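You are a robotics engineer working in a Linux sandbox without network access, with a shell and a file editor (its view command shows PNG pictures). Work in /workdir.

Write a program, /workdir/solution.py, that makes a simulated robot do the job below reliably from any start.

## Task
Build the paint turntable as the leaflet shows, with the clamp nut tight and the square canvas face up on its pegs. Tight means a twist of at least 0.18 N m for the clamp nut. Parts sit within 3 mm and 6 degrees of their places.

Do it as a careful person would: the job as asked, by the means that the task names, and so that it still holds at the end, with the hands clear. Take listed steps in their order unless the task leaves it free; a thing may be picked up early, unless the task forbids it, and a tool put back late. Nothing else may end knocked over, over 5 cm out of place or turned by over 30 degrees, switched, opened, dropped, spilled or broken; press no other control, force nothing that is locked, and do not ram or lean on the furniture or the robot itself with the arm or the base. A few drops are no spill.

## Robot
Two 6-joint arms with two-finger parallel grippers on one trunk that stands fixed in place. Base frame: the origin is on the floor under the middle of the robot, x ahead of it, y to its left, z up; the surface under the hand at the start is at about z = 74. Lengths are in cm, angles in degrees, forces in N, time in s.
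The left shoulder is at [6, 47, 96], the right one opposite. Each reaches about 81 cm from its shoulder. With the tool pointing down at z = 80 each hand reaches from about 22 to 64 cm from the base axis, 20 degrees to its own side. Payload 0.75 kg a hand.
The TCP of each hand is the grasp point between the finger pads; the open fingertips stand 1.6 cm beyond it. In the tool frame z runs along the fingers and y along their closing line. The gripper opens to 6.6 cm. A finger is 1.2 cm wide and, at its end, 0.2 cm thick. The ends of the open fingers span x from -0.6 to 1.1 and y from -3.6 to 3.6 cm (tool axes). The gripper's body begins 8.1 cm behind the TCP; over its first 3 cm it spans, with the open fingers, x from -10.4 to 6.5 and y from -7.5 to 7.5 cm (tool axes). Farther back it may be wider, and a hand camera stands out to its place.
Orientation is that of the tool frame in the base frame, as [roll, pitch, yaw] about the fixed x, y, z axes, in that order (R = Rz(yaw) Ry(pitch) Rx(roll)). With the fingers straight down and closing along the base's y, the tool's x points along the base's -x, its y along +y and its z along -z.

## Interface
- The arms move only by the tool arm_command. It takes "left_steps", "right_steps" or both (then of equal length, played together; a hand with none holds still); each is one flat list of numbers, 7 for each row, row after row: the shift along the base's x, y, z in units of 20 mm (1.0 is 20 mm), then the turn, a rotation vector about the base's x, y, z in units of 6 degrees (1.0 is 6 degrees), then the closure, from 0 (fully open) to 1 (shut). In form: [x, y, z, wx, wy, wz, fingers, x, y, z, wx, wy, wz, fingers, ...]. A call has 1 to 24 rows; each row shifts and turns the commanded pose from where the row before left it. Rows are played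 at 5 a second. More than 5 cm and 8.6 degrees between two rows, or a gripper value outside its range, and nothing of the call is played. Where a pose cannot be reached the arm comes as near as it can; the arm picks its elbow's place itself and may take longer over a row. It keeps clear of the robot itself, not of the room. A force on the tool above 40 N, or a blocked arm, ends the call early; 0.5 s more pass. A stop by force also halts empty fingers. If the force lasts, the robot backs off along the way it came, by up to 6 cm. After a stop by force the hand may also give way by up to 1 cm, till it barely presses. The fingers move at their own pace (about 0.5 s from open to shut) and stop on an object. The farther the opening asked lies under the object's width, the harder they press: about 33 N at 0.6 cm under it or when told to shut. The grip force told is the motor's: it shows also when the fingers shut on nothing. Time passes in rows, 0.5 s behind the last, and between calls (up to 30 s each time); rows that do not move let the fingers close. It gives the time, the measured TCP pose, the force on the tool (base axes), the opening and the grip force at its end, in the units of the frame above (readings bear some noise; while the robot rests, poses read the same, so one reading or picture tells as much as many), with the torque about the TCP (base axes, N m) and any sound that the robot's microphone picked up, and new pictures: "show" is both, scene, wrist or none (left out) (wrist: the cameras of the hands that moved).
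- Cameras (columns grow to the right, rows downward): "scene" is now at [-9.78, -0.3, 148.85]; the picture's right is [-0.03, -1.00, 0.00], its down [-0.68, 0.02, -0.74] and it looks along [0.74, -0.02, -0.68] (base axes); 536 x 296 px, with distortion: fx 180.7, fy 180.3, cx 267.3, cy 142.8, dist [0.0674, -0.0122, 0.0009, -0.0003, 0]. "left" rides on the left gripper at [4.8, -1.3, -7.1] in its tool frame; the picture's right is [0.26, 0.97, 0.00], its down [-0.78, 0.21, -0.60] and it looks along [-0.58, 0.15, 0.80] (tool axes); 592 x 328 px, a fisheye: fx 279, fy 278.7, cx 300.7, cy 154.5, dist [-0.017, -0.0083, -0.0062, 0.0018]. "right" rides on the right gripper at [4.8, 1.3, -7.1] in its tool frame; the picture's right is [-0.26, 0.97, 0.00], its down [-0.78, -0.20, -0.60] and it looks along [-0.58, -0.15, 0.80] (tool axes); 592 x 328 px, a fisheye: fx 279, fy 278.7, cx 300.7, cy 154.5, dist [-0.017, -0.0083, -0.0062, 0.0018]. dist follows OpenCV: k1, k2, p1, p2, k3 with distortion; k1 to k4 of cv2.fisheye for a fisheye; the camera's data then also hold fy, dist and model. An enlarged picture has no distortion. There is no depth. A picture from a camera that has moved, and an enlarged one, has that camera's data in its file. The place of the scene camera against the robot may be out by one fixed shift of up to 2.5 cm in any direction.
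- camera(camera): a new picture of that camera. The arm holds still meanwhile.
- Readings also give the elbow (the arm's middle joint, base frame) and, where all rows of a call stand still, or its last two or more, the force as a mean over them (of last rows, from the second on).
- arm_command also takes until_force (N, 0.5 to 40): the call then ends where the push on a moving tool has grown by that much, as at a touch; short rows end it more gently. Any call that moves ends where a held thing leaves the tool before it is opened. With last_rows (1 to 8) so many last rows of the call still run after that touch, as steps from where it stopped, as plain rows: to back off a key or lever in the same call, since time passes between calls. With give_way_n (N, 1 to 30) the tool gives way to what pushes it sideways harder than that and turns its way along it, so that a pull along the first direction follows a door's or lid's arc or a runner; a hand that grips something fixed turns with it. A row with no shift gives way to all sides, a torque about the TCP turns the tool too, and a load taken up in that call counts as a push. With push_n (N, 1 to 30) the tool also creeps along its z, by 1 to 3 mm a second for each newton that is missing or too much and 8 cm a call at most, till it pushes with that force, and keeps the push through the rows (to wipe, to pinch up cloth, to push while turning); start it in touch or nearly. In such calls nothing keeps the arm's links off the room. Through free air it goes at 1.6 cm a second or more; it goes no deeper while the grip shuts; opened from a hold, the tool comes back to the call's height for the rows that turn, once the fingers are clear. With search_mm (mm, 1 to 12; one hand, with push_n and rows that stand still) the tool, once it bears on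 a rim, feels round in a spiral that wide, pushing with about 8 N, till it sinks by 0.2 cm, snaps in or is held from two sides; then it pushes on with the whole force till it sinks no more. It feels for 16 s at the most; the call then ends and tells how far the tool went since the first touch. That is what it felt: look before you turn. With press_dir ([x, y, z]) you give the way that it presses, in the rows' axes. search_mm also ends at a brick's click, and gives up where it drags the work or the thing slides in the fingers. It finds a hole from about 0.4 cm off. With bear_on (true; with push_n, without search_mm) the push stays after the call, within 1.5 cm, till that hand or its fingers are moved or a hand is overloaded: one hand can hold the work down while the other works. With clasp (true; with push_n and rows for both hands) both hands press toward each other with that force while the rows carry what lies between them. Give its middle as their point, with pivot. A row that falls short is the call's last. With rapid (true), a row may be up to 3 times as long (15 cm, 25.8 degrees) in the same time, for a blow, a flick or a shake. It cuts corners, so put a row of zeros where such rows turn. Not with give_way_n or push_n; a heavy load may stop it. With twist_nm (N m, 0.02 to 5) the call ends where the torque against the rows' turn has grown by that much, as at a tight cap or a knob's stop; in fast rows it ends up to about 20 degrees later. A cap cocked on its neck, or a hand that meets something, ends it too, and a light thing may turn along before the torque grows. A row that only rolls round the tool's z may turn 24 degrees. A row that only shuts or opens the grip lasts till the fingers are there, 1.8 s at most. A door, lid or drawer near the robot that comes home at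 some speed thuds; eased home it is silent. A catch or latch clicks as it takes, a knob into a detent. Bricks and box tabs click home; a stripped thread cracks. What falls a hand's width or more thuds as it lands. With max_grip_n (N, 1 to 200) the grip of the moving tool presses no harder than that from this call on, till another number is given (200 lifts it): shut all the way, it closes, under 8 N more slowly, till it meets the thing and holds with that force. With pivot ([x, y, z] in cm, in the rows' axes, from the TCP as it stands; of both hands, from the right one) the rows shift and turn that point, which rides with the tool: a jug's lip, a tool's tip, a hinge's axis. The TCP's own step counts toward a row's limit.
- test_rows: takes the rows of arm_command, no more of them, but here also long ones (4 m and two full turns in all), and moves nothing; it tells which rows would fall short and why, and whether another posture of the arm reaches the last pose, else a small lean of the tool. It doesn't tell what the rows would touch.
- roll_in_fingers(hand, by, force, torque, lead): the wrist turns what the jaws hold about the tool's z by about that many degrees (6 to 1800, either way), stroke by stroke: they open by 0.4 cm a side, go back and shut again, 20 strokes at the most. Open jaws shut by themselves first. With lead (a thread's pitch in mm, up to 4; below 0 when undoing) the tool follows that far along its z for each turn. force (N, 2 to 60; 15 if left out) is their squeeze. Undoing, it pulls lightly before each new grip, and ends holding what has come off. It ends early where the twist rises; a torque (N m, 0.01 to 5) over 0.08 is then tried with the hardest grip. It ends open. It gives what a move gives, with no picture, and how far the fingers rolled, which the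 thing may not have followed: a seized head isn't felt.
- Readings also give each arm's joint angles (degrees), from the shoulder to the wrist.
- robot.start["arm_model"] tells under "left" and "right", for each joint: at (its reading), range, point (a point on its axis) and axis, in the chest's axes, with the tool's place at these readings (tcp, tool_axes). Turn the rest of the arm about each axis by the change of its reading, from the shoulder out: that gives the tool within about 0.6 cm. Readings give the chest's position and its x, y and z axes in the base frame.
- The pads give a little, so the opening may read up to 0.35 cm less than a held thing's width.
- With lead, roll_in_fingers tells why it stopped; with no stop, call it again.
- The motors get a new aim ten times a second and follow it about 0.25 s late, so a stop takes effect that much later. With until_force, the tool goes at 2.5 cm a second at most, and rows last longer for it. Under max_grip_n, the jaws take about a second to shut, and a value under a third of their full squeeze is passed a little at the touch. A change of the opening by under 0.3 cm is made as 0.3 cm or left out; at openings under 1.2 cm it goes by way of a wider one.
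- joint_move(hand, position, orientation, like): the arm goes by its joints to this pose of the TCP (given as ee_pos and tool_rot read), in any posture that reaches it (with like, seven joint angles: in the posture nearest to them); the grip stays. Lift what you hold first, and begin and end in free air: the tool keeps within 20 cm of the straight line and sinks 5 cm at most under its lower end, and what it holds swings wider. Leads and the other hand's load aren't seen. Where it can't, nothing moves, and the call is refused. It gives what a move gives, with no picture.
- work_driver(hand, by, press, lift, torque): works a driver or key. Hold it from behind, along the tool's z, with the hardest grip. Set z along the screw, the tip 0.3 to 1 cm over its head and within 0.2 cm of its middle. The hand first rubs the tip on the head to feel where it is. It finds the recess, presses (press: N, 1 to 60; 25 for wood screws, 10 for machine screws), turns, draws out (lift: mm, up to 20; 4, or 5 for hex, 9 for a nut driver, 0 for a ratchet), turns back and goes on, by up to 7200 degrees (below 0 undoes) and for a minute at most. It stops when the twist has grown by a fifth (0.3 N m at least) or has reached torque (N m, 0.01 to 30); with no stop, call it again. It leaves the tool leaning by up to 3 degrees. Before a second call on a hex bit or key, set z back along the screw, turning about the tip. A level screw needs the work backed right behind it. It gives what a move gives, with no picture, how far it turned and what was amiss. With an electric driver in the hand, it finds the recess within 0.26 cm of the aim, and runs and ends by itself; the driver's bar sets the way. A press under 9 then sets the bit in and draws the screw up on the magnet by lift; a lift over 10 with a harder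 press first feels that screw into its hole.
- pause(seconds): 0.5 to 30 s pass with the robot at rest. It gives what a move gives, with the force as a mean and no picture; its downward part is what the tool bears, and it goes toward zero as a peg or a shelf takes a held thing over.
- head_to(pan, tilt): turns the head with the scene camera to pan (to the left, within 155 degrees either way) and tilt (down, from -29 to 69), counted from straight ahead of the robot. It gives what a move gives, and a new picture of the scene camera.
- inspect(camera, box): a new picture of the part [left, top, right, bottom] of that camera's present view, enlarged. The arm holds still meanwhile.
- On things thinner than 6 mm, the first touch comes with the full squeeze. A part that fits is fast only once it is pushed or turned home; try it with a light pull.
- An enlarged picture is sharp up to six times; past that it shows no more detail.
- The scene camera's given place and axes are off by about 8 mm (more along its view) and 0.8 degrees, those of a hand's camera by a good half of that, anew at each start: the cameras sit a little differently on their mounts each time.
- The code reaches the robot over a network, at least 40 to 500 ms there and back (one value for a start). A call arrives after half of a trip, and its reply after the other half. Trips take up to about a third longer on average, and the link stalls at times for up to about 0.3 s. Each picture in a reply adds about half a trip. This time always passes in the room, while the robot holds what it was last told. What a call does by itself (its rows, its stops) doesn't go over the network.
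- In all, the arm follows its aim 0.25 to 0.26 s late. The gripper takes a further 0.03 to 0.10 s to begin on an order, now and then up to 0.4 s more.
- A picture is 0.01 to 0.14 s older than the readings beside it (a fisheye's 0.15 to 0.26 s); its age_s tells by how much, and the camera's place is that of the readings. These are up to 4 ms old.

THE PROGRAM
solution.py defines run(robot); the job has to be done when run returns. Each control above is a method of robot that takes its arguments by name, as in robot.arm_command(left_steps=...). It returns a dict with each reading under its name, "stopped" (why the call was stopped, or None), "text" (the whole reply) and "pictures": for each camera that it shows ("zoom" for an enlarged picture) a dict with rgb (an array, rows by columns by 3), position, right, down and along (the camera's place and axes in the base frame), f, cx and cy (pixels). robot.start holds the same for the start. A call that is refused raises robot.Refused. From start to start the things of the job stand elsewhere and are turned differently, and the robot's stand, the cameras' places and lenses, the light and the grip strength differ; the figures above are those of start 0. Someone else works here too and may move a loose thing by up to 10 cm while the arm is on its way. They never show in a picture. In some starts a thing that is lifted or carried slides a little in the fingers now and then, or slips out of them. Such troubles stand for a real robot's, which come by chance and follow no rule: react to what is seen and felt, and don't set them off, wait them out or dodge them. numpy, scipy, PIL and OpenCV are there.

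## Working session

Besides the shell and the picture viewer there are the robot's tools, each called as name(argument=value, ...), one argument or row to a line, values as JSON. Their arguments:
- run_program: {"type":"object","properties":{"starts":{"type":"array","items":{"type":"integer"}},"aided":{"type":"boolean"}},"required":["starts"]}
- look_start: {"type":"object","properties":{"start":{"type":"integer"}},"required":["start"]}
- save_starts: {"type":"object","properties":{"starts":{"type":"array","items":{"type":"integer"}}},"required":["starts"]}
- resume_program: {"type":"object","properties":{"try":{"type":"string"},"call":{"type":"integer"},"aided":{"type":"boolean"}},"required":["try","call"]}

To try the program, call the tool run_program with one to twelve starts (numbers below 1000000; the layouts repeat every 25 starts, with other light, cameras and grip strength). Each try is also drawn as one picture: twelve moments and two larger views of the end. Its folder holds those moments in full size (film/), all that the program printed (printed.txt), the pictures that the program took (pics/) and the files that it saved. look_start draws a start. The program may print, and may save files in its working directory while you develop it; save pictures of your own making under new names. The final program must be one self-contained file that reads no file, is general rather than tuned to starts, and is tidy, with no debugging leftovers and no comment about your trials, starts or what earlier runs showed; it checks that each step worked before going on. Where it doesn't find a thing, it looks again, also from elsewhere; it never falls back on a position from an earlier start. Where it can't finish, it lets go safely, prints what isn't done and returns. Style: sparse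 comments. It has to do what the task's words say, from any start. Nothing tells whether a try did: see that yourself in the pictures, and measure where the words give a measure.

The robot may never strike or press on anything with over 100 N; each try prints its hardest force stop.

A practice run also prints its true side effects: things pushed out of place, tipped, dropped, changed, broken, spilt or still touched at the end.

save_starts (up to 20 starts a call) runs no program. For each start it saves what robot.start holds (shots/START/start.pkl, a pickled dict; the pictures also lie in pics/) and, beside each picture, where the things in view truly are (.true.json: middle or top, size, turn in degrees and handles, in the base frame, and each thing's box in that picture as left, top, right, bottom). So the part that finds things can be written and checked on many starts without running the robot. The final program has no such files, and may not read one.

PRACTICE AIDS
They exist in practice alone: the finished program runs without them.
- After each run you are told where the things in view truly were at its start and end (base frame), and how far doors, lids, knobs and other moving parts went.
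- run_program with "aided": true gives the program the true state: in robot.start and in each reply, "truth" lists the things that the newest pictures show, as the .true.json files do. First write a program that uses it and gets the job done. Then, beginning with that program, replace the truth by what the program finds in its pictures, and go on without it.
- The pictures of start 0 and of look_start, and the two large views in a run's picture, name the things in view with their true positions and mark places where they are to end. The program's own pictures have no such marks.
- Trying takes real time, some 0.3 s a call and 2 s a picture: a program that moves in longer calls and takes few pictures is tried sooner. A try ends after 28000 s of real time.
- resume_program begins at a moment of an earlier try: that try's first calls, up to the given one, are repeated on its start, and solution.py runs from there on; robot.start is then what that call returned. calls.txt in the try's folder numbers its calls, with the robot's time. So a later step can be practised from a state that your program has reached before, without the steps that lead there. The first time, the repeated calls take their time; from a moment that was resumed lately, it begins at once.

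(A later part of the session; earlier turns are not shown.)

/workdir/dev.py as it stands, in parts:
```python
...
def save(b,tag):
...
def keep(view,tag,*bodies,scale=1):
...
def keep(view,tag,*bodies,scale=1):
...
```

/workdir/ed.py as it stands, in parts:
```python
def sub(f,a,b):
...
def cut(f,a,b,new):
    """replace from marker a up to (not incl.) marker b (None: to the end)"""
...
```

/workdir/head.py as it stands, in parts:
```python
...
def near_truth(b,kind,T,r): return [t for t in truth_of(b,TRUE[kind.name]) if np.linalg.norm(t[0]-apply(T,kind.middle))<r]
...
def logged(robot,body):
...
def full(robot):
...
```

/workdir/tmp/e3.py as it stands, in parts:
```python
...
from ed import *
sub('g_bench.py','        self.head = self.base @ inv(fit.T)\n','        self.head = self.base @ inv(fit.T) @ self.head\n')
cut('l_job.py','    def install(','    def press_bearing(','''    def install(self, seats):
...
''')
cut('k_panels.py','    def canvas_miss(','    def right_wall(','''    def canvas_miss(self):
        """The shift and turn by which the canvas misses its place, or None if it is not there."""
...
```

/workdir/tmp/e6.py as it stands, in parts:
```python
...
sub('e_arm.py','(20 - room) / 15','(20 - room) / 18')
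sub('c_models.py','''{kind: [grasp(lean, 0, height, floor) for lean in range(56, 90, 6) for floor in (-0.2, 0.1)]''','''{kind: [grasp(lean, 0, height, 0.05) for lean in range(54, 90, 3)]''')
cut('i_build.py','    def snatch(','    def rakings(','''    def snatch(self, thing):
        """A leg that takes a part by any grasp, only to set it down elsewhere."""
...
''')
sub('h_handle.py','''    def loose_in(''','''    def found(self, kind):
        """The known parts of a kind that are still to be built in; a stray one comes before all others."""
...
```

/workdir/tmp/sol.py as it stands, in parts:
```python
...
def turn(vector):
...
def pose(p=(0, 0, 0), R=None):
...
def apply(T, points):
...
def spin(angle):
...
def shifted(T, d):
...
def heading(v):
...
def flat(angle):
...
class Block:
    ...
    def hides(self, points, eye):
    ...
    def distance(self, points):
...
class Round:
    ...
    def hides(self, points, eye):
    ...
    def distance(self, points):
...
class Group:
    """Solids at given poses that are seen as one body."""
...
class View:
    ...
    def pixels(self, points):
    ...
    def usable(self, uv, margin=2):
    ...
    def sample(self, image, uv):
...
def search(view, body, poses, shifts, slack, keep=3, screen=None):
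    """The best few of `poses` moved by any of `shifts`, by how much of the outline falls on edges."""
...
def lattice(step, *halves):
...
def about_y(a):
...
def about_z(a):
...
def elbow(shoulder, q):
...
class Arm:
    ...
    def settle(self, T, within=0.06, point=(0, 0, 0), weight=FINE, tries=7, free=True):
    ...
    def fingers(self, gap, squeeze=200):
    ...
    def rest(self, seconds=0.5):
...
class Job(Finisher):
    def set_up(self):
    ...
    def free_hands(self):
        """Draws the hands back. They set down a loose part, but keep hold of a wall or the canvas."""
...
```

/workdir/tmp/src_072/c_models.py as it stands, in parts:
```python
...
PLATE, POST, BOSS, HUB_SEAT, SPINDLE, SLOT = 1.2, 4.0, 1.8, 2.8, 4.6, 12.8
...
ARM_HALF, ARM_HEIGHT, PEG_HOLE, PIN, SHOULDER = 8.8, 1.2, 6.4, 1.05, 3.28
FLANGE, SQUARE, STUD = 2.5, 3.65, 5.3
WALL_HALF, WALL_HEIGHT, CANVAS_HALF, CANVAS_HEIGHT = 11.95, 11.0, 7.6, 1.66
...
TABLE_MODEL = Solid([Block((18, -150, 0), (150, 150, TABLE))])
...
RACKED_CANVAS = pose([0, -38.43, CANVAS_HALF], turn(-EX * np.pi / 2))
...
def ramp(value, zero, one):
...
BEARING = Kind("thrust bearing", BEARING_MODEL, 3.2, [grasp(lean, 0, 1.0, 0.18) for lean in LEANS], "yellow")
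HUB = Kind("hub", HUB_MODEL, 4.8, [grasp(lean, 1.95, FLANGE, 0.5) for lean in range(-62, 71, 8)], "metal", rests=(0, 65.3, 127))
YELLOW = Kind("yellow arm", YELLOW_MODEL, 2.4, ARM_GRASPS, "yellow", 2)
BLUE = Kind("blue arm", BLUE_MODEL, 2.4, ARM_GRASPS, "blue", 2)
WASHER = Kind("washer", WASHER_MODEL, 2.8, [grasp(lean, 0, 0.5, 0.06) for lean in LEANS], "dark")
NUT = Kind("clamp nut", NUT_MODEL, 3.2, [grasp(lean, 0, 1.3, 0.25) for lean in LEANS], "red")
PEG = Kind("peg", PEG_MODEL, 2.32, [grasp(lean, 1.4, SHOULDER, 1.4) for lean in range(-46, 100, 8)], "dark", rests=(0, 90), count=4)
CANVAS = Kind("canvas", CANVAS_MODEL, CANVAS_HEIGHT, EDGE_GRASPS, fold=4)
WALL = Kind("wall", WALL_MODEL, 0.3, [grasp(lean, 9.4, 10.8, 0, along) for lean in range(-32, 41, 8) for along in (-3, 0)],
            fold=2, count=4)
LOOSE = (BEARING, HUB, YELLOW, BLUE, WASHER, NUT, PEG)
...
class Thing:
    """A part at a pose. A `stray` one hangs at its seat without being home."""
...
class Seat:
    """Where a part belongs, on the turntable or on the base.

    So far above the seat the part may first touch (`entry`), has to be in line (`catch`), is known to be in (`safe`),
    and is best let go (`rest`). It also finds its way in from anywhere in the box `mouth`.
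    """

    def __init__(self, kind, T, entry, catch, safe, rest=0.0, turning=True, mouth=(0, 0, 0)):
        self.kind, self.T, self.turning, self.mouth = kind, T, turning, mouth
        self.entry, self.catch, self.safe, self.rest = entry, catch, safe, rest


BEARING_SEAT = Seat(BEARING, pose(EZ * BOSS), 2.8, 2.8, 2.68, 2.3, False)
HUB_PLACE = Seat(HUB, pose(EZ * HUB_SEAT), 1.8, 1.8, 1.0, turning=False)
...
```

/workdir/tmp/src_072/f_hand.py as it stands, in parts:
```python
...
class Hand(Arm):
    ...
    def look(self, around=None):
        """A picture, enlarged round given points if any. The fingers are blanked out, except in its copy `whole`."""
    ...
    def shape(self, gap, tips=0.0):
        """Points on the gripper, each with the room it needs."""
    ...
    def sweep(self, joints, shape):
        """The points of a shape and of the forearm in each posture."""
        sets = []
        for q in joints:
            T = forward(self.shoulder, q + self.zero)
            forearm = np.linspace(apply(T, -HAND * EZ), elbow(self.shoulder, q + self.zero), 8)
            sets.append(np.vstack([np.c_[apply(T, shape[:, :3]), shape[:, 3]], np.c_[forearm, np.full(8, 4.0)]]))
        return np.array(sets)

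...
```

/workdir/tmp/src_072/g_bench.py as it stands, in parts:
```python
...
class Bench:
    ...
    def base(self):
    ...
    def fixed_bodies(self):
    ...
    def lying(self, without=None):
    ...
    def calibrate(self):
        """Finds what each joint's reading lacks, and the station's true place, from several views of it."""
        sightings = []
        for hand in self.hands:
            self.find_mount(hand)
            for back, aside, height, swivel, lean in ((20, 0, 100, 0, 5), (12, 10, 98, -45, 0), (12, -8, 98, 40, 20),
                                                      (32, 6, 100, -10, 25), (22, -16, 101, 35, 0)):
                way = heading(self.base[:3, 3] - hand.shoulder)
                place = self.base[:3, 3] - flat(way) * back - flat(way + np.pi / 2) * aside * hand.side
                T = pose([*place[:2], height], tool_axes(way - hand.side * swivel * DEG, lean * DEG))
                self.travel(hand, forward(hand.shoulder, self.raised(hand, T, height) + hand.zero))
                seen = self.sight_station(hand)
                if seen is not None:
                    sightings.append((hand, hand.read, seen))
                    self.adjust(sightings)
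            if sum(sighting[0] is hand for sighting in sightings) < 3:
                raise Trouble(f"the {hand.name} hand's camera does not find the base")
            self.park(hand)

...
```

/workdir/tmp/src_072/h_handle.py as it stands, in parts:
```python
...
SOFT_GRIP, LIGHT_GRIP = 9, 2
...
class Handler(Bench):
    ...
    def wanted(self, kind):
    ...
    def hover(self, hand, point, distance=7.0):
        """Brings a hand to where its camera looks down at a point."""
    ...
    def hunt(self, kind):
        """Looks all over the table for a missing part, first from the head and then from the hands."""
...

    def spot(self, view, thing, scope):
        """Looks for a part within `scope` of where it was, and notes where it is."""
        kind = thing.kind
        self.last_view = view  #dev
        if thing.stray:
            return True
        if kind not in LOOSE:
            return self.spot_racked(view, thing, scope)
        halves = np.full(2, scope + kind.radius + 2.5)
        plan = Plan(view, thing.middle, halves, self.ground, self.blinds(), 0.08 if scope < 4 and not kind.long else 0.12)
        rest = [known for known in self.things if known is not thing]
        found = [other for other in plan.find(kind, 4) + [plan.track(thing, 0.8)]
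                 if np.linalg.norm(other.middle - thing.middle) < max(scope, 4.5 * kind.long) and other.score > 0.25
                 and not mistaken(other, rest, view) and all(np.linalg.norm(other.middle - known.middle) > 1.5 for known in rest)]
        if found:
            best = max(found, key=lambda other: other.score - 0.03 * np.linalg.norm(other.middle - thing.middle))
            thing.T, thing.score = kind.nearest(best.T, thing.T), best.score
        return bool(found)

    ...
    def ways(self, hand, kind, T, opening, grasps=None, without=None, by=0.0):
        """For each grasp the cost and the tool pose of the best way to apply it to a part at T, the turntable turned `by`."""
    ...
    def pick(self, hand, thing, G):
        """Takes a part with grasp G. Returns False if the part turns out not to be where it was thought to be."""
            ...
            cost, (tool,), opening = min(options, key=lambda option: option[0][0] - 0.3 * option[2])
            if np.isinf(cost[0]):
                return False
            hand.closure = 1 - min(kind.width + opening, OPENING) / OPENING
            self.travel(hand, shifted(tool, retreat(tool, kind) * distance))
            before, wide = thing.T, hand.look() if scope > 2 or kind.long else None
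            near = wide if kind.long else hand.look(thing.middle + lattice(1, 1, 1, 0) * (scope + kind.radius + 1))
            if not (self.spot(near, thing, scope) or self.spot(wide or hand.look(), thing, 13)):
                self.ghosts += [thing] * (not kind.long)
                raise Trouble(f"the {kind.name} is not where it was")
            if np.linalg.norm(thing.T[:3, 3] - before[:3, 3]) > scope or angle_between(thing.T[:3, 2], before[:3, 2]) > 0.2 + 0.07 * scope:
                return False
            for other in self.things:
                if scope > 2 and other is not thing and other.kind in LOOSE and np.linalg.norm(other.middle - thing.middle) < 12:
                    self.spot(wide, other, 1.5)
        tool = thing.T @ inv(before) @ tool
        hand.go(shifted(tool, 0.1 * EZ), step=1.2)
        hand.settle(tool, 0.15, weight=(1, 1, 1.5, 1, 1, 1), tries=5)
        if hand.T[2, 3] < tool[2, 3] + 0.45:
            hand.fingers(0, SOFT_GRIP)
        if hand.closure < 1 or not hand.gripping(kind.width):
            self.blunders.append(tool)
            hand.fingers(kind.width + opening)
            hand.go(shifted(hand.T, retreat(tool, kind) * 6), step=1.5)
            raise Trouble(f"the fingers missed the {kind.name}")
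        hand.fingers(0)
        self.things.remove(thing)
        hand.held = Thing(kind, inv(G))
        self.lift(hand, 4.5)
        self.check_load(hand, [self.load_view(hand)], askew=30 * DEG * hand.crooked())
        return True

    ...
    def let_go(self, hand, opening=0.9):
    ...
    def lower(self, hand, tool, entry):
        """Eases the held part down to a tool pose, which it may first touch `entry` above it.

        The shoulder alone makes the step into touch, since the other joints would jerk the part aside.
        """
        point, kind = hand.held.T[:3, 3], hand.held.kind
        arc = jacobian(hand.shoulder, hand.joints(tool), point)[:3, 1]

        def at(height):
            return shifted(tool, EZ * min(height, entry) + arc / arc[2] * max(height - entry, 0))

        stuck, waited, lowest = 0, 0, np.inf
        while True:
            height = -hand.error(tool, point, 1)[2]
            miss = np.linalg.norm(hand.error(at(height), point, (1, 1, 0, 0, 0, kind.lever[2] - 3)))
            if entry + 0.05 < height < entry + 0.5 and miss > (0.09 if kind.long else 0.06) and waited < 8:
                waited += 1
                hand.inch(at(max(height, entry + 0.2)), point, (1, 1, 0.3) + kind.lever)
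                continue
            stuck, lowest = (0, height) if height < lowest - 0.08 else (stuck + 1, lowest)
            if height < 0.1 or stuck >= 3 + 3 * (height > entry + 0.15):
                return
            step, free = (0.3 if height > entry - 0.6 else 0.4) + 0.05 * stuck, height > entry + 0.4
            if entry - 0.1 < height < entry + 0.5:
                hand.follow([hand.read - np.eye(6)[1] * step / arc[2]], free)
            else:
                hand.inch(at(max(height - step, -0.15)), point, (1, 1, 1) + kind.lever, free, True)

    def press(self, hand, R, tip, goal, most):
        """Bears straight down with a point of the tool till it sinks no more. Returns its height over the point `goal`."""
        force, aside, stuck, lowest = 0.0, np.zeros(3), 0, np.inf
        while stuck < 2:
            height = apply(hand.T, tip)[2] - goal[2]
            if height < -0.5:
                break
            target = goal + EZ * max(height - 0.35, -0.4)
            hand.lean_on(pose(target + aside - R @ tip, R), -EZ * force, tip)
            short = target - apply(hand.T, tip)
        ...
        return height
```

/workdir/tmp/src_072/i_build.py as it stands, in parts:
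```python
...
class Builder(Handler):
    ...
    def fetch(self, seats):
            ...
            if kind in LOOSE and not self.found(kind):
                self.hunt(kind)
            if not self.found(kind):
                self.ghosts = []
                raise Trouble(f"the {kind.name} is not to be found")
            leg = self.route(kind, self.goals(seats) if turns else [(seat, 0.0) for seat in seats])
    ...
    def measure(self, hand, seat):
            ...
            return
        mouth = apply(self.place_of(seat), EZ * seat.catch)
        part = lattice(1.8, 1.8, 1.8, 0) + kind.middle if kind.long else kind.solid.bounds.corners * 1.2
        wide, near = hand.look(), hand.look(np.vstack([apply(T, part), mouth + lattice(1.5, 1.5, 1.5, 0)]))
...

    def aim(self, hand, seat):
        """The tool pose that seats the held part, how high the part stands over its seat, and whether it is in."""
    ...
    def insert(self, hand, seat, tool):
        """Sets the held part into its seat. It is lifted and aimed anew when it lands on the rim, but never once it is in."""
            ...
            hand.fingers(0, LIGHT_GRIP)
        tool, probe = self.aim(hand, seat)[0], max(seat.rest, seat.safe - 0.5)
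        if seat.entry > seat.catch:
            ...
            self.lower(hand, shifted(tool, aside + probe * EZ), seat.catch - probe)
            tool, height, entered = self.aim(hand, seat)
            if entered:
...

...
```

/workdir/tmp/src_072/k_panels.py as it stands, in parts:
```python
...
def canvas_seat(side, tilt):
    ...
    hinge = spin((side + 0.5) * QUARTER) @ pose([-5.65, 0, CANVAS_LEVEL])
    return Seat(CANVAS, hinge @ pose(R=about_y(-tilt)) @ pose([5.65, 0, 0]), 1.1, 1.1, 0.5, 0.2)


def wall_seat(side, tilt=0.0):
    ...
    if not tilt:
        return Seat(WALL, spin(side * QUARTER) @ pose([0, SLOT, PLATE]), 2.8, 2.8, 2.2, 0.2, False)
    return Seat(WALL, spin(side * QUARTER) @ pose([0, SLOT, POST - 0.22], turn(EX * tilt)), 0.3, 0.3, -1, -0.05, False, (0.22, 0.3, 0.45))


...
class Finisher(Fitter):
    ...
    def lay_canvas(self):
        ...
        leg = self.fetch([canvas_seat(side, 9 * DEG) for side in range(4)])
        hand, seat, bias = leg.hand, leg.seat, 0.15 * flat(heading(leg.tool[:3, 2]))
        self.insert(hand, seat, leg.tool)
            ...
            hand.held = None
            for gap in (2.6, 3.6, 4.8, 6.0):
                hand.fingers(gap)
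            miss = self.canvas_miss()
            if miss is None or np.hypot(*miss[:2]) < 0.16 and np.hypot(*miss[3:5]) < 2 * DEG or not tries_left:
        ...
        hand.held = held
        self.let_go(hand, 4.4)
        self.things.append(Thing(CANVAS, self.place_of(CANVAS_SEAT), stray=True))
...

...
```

```bash
cd /workdir && python - <<'E'
from ed import *
sub('g_bench.py','''                way = heading(self.base[:3, 3] - hand.shoulder)
                place = self.base[:3, 3] - flat(way) * back - flat''','''                way, reach = heading(self.base[:3, 3] - hand.shoulder), np.hypot(*(self.base[:3, 3] - hand.shoulder)[:2])
                place = self.base[:3, 3] - flat(way) * min(back, reach - 33) - flat''')
sub('f_hand.py','''            forearm = np.linspace(apply(T, -HAND * EZ), elbow(self.shoulder, q + self.zero), 8)
            sets.append(np.vstack([np.c_[apply(T, shape[:, :3]), shape[:, 3]], np.c_[forearm, np.full(8, 4.0)]]))''',
'''            knuckle = self.shoulder + about_z(q[0]) @ about_y(q[1]) @ (UPPER * EZ)
            links = np.vstack([np.linspace(apply(T, -HAND * EZ), elbow(self.shoulder, q + self.zero), 8), knuckle])
            sets.append(np.vstack([np.c_[apply(T, shape[:, :3]), shape[:, 3]], np.c_[links, np.full(9, 4.0)]]))''')
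sub('f_hand.py','"""The points of a shape and of the forearm in each posture."""','"""The points of a shape and of the arm\'s links in each posture."""')
sub('c_models.py','''    So far above the seat the part may first touch (`entry`), has to be in line (`catch`), is known to be in (`safe`),
    and is best let go (`rest`). It also finds its way in from anywhere in the box `mouth`.
    """

    def __init__(self, kind, T, entry, catch, safe, rest=0.0, turning=True, mouth=(0, 0, 0)):
        self.kind, self.T, self.turning, self.mouth = kind, T, turning, mouth
        self.entry, self.catch, self.safe, self.rest = entry, catch, safe, rest
''','''    So far above the seat the part catches on a rim unless it is in line (`rims`), is known to be in (`safe`), is best
    let go (`rest`) and may first touch (`entry`). It also finds its way in from anywhere in the box `mouth`.
    """

    def __init__(self, kind, T, rims, safe, rest=0.0, entry=None, turning=True, mouth=(0, 0, 0)):
        self.kind, self.T, self.turning, self.mouth = kind, T, turning, mouth
        self.rims, self.safe, self.rest, self.entry = rims, safe, rest, entry or rims[0]
''')
cut('c_models.py','BEARING_SEAT =',None,'''BEARING_SEAT = Seat(BEARING, pose(EZ * BOSS), [2.8], 2.68, 2.3, turning=False)
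HUB_PLACE = Seat(HUB, pose(EZ * HUB_SEAT), [1.8], 1.0, turning=False)
YELLOW_SEATS = [Seat(YELLOW, pose(EZ * FLANGE) @ spin(k * np.pi / 2), [1.15], 0.7, entry=2.8) for k in range(2)]
BLUE_SEAT = Seat(BLUE, pose(EZ * FLANGE) @ spin(np.pi / 2), [1.2, 0.58], 0.3, entry=2.2)
WASHER_SEAT = Seat(WASHER, pose(EZ * (FLANGE + ARM_HEIGHT)), [1.6], 1.25, 1.05, mouth=(0.1, 0.1, 1.6))
NUT_SEAT = Seat(NUT, pose(EZ * (FLANGE + ARM_HEIGHT + 0.5)), [1.1], 1.0, 0.6)
PEG_SEATS = [Seat(PEG, spin(k * np.pi / 2) @ pose([PEG_HOLE, 0, FLANGE + ARM_HEIGHT - PIN]), [PIN], 0.88, 0.25) for k in range(4)]
''')
sub('k_panels.py','pose([5.65, 0, 0]), 1.1, 1.1, 0.5, 0.2)','pose([5.65, 0, 0]), [1.1], 0.5, 0.2)')
sub('k_panels.py','pose([0, SLOT, PLATE]), 2.8, 2.8, 2.2, 0.2, False)','pose([0, SLOT, PLATE]), [2.8], 2.2, 0.2, turning=False)')
sub('k_panels.py','''    return Seat(WALL, spin(side * QUARTER) @ pose([0, SLOT, POST - 0.22], turn(EX * tilt)), 0.3, 0.3, -1, -0.05, False, (0.22, 0.3, 0.45))''',
'''    leaning = spin(side * QUARTER) @ pose([0, SLOT, POST - 0.22], turn(EX * tilt))
    return Seat(WALL, leaning, [0.3], -1, -0.05, turning=False, mouth=(0.22, 0.3, 0.45))''')
sub('i_build.py','EZ * seat.catch)\n        part','EZ * seat.rims[0])\n        part')
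cut('i_build.py','        tool, probe = self.aim(hand, seat)[0]','            tool, height, entered','''        (tool, height, _), probe = self.aim(hand, seat), max(seat.rest, seat.safe - 0.5)
        if seat.entry > seat.rims[0]:
            hand.settle(shifted(tool, EZ * (seat.entry + 0.45)), 0.14, hand.held.T[:3, 3])
            self.lower(hand, shifted(tool, EZ * (seat.rims[0] + 0.4)), seat.entry - seat.rims[0] - 0.4)
        for attempt in range(14):
            rim, room = (seat.rims[0], 0.45) if height > seat.rims[0] - 0.25 or len(seat.rims) == 1 else (seat.rims[1], 0.33)
            if attempt or seat.entry == seat.rims[0]:
                hand.settle(shifted(tool, EZ * (rim + room)), 0.12, hand.held.T[:3, 3], (1, 1, 0.3 + 0.4 * bool(attempt)) + seat.kind.lever)
            tool = self.aim(hand, seat)[0]
            aside = flat(2.4 * attempt) * 0.025 * np.sqrt(max(attempt - 2, 0))
            self.lower(hand, shifted(tool, aside + probe * EZ), rim - probe)
''')
sub('h_handle.py','''            step, free = (0.3 if height > entry - 0.6 else 0.4) + 0.05 * stuck, height > entry + 0.4
            if entry - 0.1 < height < entry + 0.5:''','''            touching, free = stuck and height < entry + 0.12, height > entry + 0.4
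            step = 0.3 + 0.05 * stuck * (not touching or not kind.long)
            if entry - 0.1 < height < entry + 0.5 and not touching:''')
# canvas
sub('k_panels.py','0.15 * flat(heading(leg.tool[:3, 2]))','np.zeros(3)')
sub('k_panels.py','''            for gap in (2.6, 3.6, 4.8, 6.0):
                hand.fingers(gap)
''','''            for gap in (2.6, 3.8, 5.2, OPENING):
                hand.fingers(gap)
            above = hand.T
            hand.go(shifted(above, -0.4 * EZ))
''')
sub('k_panels.py','''            hand.fingers(0, SOFT_GRIP)
            hand.fingers(0)
            hand.held = held
''','''            hand.go(above, free=False)
            hand.fingers(0, SOFT_GRIP)
            hand.fingers(0)
            hand.held = held
''')
sub('k_panels.py','self.let_go(hand, 4.4)','self.let_go(hand, OPENING)')
# fallen panels
sub('h_handle.py','''    def spot(self, view''','''    def fallen_panel(self, view, kind):
        """A wall or the canvas that stands or leans anywhere about the rack, other than the known ones."""
        rack, screen = self.ground.board @ pose([0, -29, 0]), Group(self.lying() + self.fixed_bodies())
        upright = pose([0, -CANVAS_HEIGHT / 2, CANVAS_HALF], RACKED_CANVAS[:3, :3]) if kind is CANVAS else pose()
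        poses = [rack @ spin(yaw * DEG) @ pose(R=turn(EX * tilt * DEG)) @ upright
                 for yaw in range(-12, 13, 4) for tilt in range(-72, 73, 8)]
        shifts = (lattice(0.3, 2.7, 15, 0) * [3, 1, 1]) @ rack[:3, :3].T
        found = []
        for start in search(view, kind.solid, poses, shifts, 3, 24):
            fit = Fit([view], kind.solid, start, [1, 1, 0.6, 0.1, 0.1, 0.1], (12, 6, 3), screen=screen)
            face = apply(fit.T, kind.middle + 0.85 * (kind.cloud - kind.middle))
            face = face[view.usable(view.pixels(face)) & ~screen.hides(face, view.T[:3, 3])]
            if len(face) > 20 and Group(self.lying() + [(TABLE_MODEL, pose())]).distance(face).mean() > 1:
                red, _, blue = np.log(view.sample(view.rgb, view.pixels(face)[None])[0] + 6.0).T
                found.append(Thing(kind, fit.T, fit.score * min(3 * fit.seen, 1) * ramp(red - blue, 0.25, 0.12).mean()))
        return max(found, key=lambda thing: thing.score, default=None)

    def hunt_panel(self, kind):
        for y in (-28, -37, -20):
            self.hover(self.right, apply(self.ground.board, [-2, y, 8]), 17)
            thing = self.fallen_panel(self.right.look(), kind)
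            if thing and thing.score > 0.5:
                self.things.append(thing)
                return

    def spot(self, view''')
sub('i_build.py','''                self.hunt(kind)
''','''                self.hunt(kind)
            if kind not in LOOSE and sum(thing.kind is kind for thing in self.things) < self.wanted(kind):
                self.hunt_panel(kind)
''')
sub('h_handle.py','''                self.ghosts += [thing] * (not kind.long)
''','''                self.things.remove(thing)
                self.ghosts += [thing] * (not kind.long)
''')
E
grep -n "\.catch\|\.within" src/*.py head.py
cat > solution.py <<'E'
import sys; sys.path.insert(0,'/workdir')
from head import *
def body(robot):
    b=Job(robot); b.set_up(); rng=np.random.default_rng(int(abs(robot.start['left_ee_pos'][0])*100)); h=b.right
    for n,kind in enumerate([CANVAS,WALL,WALL,WALL,WALL]):
        try:
            ths=[t for t in b.things if t.kind is kind and not getattr(t,'done',0)]; th=ths[rng.integers(len(ths))]
            cost,tools=b.ways(h,kind,th.T,1.2,None,th); cost=cost+[abs(G[0,3])*0.2 for G in kind.grasps]
            if not b.pick(h,th,kind.grasps[cost.argmin()]): print('pick false'); continue
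            up=rng.uniform(0,5); side=rng.normal(0,0.4)
            h.go(shifted(h.T,[rng.normal(0,0.5),side,up])); h.held=None; h.fingers(kind.width+0.6); h.rest(1); b.free_hands()
            print('dropped',kind.name,up,side)
            for y in (-28,-37,-20):
                b.hover(h,apply(b.ground.board,[-2,y,8]),17); v=h.look()
                blind=v.blind; v.whole=v; keep(v,f'drop{n}_{-y}')
                pickle.dump(robot.truth,open(f'truth{n}_{-y}.pkl','wb'))
            save(b,f'drop{n}')
            print([(t['name'][-6:],t['centre'],t['yaw'],t['tilt']) for t in robot.truth if t['name'] in('splash wall','square canvas')])
            k=len(b.things); b.hunt_panel(kind)
            for t in b.things[k:]: t.done=1; print('RESULT',kind.name,t.middle,'%.2f'%t.score,near_truth(b,kind,t.T,3))
        except Trouble as e: print('Setback',e); b.free_hands()
def run(robot): logged(robot,body)
E
```

```text
(no output)
```

run_program(
  starts=[3,2,10,4],
  aided=true,
)

```text
start 3: the program ran to its end; ended at 339 s after 185 calls; force stops 0; side effects: none; picture: runs/073_start3/film.png
truly, at the start (base frame, cm): thrust bearing middle [35.3, 16.0, 75.4], turned -90.0 degrees; turntable hub middle [23.9, 36.0, 77.5], turned -177.0 degrees; turntable arm middle [43.0, 21.5, 75.5], turned 108.0 degrees; turntable arm middle [54.5, 32.8, 75.5], turned -115.0 degrees; thick washer middle [23.0, 12.8, 74.8], turned -106.0 degrees; canvas peg middle [42.7, 34.5, 77.0], turned -121.0 degrees; canvas peg middle [28.5, 16.5, 77.0], turned 93.0 degrees; canvas peg middle [36.4, 29.8, 77.0], turned 82.0 degrees; canvas peg middle [39.7, 43.4, 75.1], turned 169.0 degrees; square canvas middle [40.8, -41.6, 82.5], turned -90.0 degrees; splash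 wall middle [40.8, -21.9, 80.4], turned 0.0 degrees; splash wall middle [40.8, -26.4, 80.4], turned 0.0 degrees; splash wall middle [40.8, -30.9, 80.4], turned 0.0 degrees; splash wall middle [40.8, -35.4, 80.4], turned 0.0 degrees; clamp nut middle [54.8, 18.9, 75.5], turned 147.0 degrees; turntable base middle [40.8, -4.0, 77.2], turned -90.0 degrees
truly, at the end (base frame, cm): thrust bearing middle [35.3, 16.0, 75.4], turned -90.0 degrees; turntable hub middle [23.9, 36.0, 77.5], turned -177.0 degrees; turntable arm middle [43.0, 21.5, 75.5], turned 108.0 degrees; turntable arm middle [54.5, 32.8, 75.5], turned -115.0 degrees; thick washer middle [23.0, 12.8, 74.8], turned -106.0 degrees; canvas peg middle [42.7, 34.5, 77.0], turned -121.0 degrees; canvas peg middle [28.5, 16.5, 77.0], turned 93.0 degrees; canvas peg middle [36.4, 29.8, 77.0], turned 82.0 degrees; canvas peg middle [39.7, 43.4, 75.1], turned 169.0 degrees; square canvas middle [41.6, -41.5, 82.5], turned -90.0 degrees; splash wall middle [40.6, -21.7, 80.4], turned 0.0 degrees; splash wall middle [39.9, -26.2, 80.4], turned 0.0 degrees; splash wall middle [41.1, -29.8, 79.9], turned 0.0 degrees; splash wall middle [34.0, -35.1, 77.8], turned 0.0 degrees; clamp nut middle [54.8, 18.9, 75.5], turned 147.0 degrees; turntable board middle [40.8, -4.0, 75.4], turned -90.0 degrees
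RESULT wall [ 42.73 -24.18  80.49] 0.85 []
RESULT wall [ 45.51 -23.71  79.9 ] 0.66 []
RESULT wall [ 47.46 -26.73  76.13] 0.68 []
RESULT wall [ 44.58 -20.07  80.47] 0.75 []
calls 185 clock 338.6 real 441 cpu 100 mem 298

start 2: the program ran to its end; ended at 231 s after 131 calls; force stops 0; side effects: none; picture: runs/073_start2/film.png
truly, at the start (base frame, cm): thrust bearing middle [45.0, 27.4, 75.4], turned 21.0 degrees; turntable hub middle [51.7, 27.4, 77.5], turned -104.0 degrees; turntable arm middle [59.8, 29.8, 75.5], turned -74.0 degrees; turntable arm middle [68.6, 23.9, 75.5], turned 96.0 degrees; thick washer middle [38.3, 38.5, 74.9], turned -24.0 degrees; canvas peg middle [49.1, 36.3, 77.0], turned -147.0 degrees; canvas peg middle [37.9, 1.1, 76.1], turned -142.0 degrees; canvas peg middle [43.3, 14.4, 77.0], turned 55.0 degrees; canvas peg middle [45.5, 40.7, 76.1], turned -66.0 degrees; square canvas middle [55.8, -41.6, 82.5], turned -90.0 degrees; splash wall middle [55.8, -21.9, 80.4], turned 0.0 degrees; splash wall middle [55.8, -26.4, 80.4], turned 0.0 degrees; splash wall middle [55.8, -30.9, 80.4], turned 0.0 degrees; splash wall middle [55.8, -35.4, 80.4], turned 0.0 degrees; clamp nut middle [38.3, 26.5, 75.4], turned 154.0 degrees; turntable base middle [55.8, -4.0, 77.2], turned -90.0 degrees
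truly, at the end (base frame, cm): thrust bearing middle [45.0, 27.4, 75.4], turned 21.0 degrees; turntable hub middle [51.7, 27.4, 77.5], turned -104.0 degrees; turntable arm middle [59.8, 29.8, 75.5], turned -74.0 degrees; turntable arm middle [68.6, 23.9, 75.5], turned 96.0 degrees; thick washer middle [38.3, 38.5, 74.9], turned -24.0 degrees; canvas peg middle [49.1, 36.3, 77.0], turned -147.0 degrees; canvas peg middle [37.9, 1.1, 76.1], turned -142.0 degrees; canvas peg middle [43.3, 14.4, 77.0], turned 55.0 degrees; canvas peg middle [45.5, 40.7, 76.1], turned -66.0 degrees; square canvas middle [55.8, -47.5, 76.3], turned -89.0 degrees; splash wall middle [55.8, -21.8, 80.4], turned 0.0 degrees; splash wall middle [55.0, -26.8, 80.4], turned 0.0 degrees; splash wall middle [54.9, -30.7, 80.4], turned 0.0 degrees; splash wall middle [55.8, -35.8, 80.4], turned 0.0 degrees; clamp nut middle [38.3, 26.5, 75.3], turned 154.0 degrees; turntable board middle [55.8, -4.0, 75.4], turned -90.0 degrees
RESULT canvas [ 54.54 -34.88  82.9 ] 0.51 []
RESULT wall [ 55.32 -29.46  80.65] 0.81 [([54.9, -30.7, 80.4], 0.0, 3)]
RESULT wall [ 55.65 -25.33  80.65] 0.92 [([55.0, -26.8, 80.4], 0.0, 3)]
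calls 131 clock 230.4 real 291 cpu 60 mem 326

start 10: the program ran to its end; ended at 319 s after 183 calls; force stops 0; side effects: none; picture: runs/073_start10/film.png
truly, at the start (base frame, cm): thrust bearing middle [63.4, 8.0, 75.1], turned -11.0 degrees; turntable hub middle [43.0, 13.1, 77.5], turned -49.0 degrees; turntable arm middle [62.3, 22.0, 75.5], turned -101.0 degrees; turntable arm middle [54.0, 11.0, 75.5], turned 69.0 degrees; thick washer middle [36.1, 25.9, 75.1], turned -144.0 degrees; canvas peg middle [45.1, 21.1, 77.0], turned 111.0 degrees; canvas peg middle [30.1, 27.4, 77.0], turned 12.0 degrees; canvas peg middle [29.6, 6.7, 77.0], turned 88.0 degrees; canvas peg middle [29.3, 16.9, 77.0], turned 32.0 degrees; square canvas middle [45.8, -51.6, 82.5], turned -90.0 degrees; splash wall middle [45.8, -31.9, 80.4], turned 0.0 degrees; splash wall middle [45.8, -36.4, 80.4], turned 0.0 degrees; splash wall middle [45.8, -40.9, 80.4], turned 0.0 degrees; splash wall middle [45.8, -45.4, 80.4], turned 0.0 degrees; clamp nut middle [53.0, 29.4, 75.5], turned -98.0 degrees; turntable base middle [45.8, -14.0, 77.2], turned -90.0 degrees
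truly, at the end (base frame, cm): thrust bearing middle [63.4, 8.0, 75.1], turned -11.0 degrees; turntable hub middle [43.0, 13.1, 77.5], turned -49.0 degrees; turntable arm middle [62.3, 22.0, 75.5], turned -101.0 degrees; turntable arm middle [54.0, 11.0, 75.5], turned 69.0 degrees; thick washer middle [36.1, 25.9, 75.1], turned -144.0 degrees; canvas peg middle [45.1, 21.1, 77.0], turned 111.0 degrees; canvas peg middle [30.1, 27.4, 77.0], turned 12.0 degrees; canvas peg middle [29.6, 6.7, 77.0], turned 88.0 degrees; canvas peg middle [29.3, 16.9, 77.0], turned 32.0 degrees; square canvas middle [45.9, -51.6, 82.5], turned -89.0 degrees; splash wall middle [46.4, -30.4, 78.0], turned -1.0 degrees; splash wall middle [45.5, -36.8, 80.4], turned 0.0 degrees; splash wall middle [45.5, -41.3, 80.4], turned 0.0 degrees; splash wall middle [45.8, -45.8, 80.4], turned 0.0 degrees; clamp nut middle [53.0, 29.4, 75.5], turned -98.0 degrees; turntable board middle [45.8, -14.0, 75.4], turned -90.0 degrees
RESULT canvas [ 46.92 -51.54  78.7 ] 0.65 []
RESULT wall [ 52.43 -30.64  80.41] 0.70 []
RESULT wall [ 46.55 -45.83  80.29] 0.71 [([45.8, -45.8, 80.4], 0.0, 3)]
RESULT wall [ 49.29 -56.51  79.4 ] 0.60 []
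RESULT wall [ 44.91 -41.73  80.87] 0.93 [([45.5, -41.3, 80.4], 0.0, 3)]
calls 183 clock 319.1 real 424 cpu 98 mem 331

start 4: the program ran to its end; ended at 218 s after 107 calls; force stops 0; side effects: none; picture: runs/073_start4/film.png
truly, at the start (base frame, cm): thrust bearing middle [43.4, 22.2, 75.4], turned 140.0 degrees; turntable hub middle [38.6, 33.3, 77.5], turned 143.0 degrees; turntable arm middle [54.8, 26.0, 75.5], turned -90.0 degrees; turntable arm middle [63.7, 33.1, 75.5], turned -66.0 degrees; thick washer middle [52.0, 13.7, 75.1], turned -66.0 degrees; canvas peg middle [50.8, 24.4, 77.0], turned 8.0 degrees; canvas peg middle [64.5, 21.2, 77.0], turned 9.0 degrees; canvas peg middle [48.0, 37.2, 77.0], turned 156.0 degrees; canvas peg middle [32.9, 16.2, 76.1], turned -88.0 degrees; square canvas middle [50.8, -41.6, 82.5], turned -90.0 degrees; splash wall middle [50.8, -22.2, 80.4], turned 0.0 degrees; splash wall middle [50.8, -26.7, 80.4], turned 0.0 degrees; splash wall middle [50.8, -31.2, 80.4], turned 0.0 degrees; splash wall middle [50.8, -35.7, 80.4], turned 0.0 degrees; clamp nut middle [32.1, 24.8, 74.6], turned -61.0 degrees; turntable base middle [50.8, -4.0, 77.2], turned -90.0 degrees
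truly, at the end (base frame, cm): thrust bearing middle [43.4, 22.2, 75.4], turned 140.0 degrees; turntable hub middle [38.6, 33.3, 77.5], turned 143.0 degrees; turntable arm middle [54.8, 26.0, 75.5], turned -90.0 degrees; turntable arm middle [63.7, 33.1, 75.5], turned -66.0 degrees; thick washer middle [52.0, 13.7, 75.1], turned -66.0 degrees; canvas peg middle [50.8, 24.4, 77.0], turned 8.0 degrees; canvas peg middle [64.5, 21.2, 77.0], turned 9.0 degrees; canvas peg middle [48.0, 37.2, 77.0], turned 156.0 degrees; canvas peg middle [32.9, 16.2, 76.1], turned -88.0 degrees; square canvas middle [50.9, -37.9, 82.9], turned 90.0 degrees; splash wall middle [51.1, -22.3, 80.4], turned 0.0 degrees; splash wall middle [50.8, -26.7, 80.4], turned 0.0 degrees; splash wall middle [50.8, -31.2, 80.4], turned 0.0 degrees; splash wall middle [50.8, -35.2, 80.4], turned 0.0 degrees; clamp nut middle [32.1, 24.8, 74.6], turned -61.0 degrees; turntable board middle [50.8, -4.0, 75.4], turned -90.0 degrees
RESULT canvas [ 51.6  -34.48  80.67] 0.88 []
calls 107 clock 217.9 real 259 cpu 59 mem 319
```

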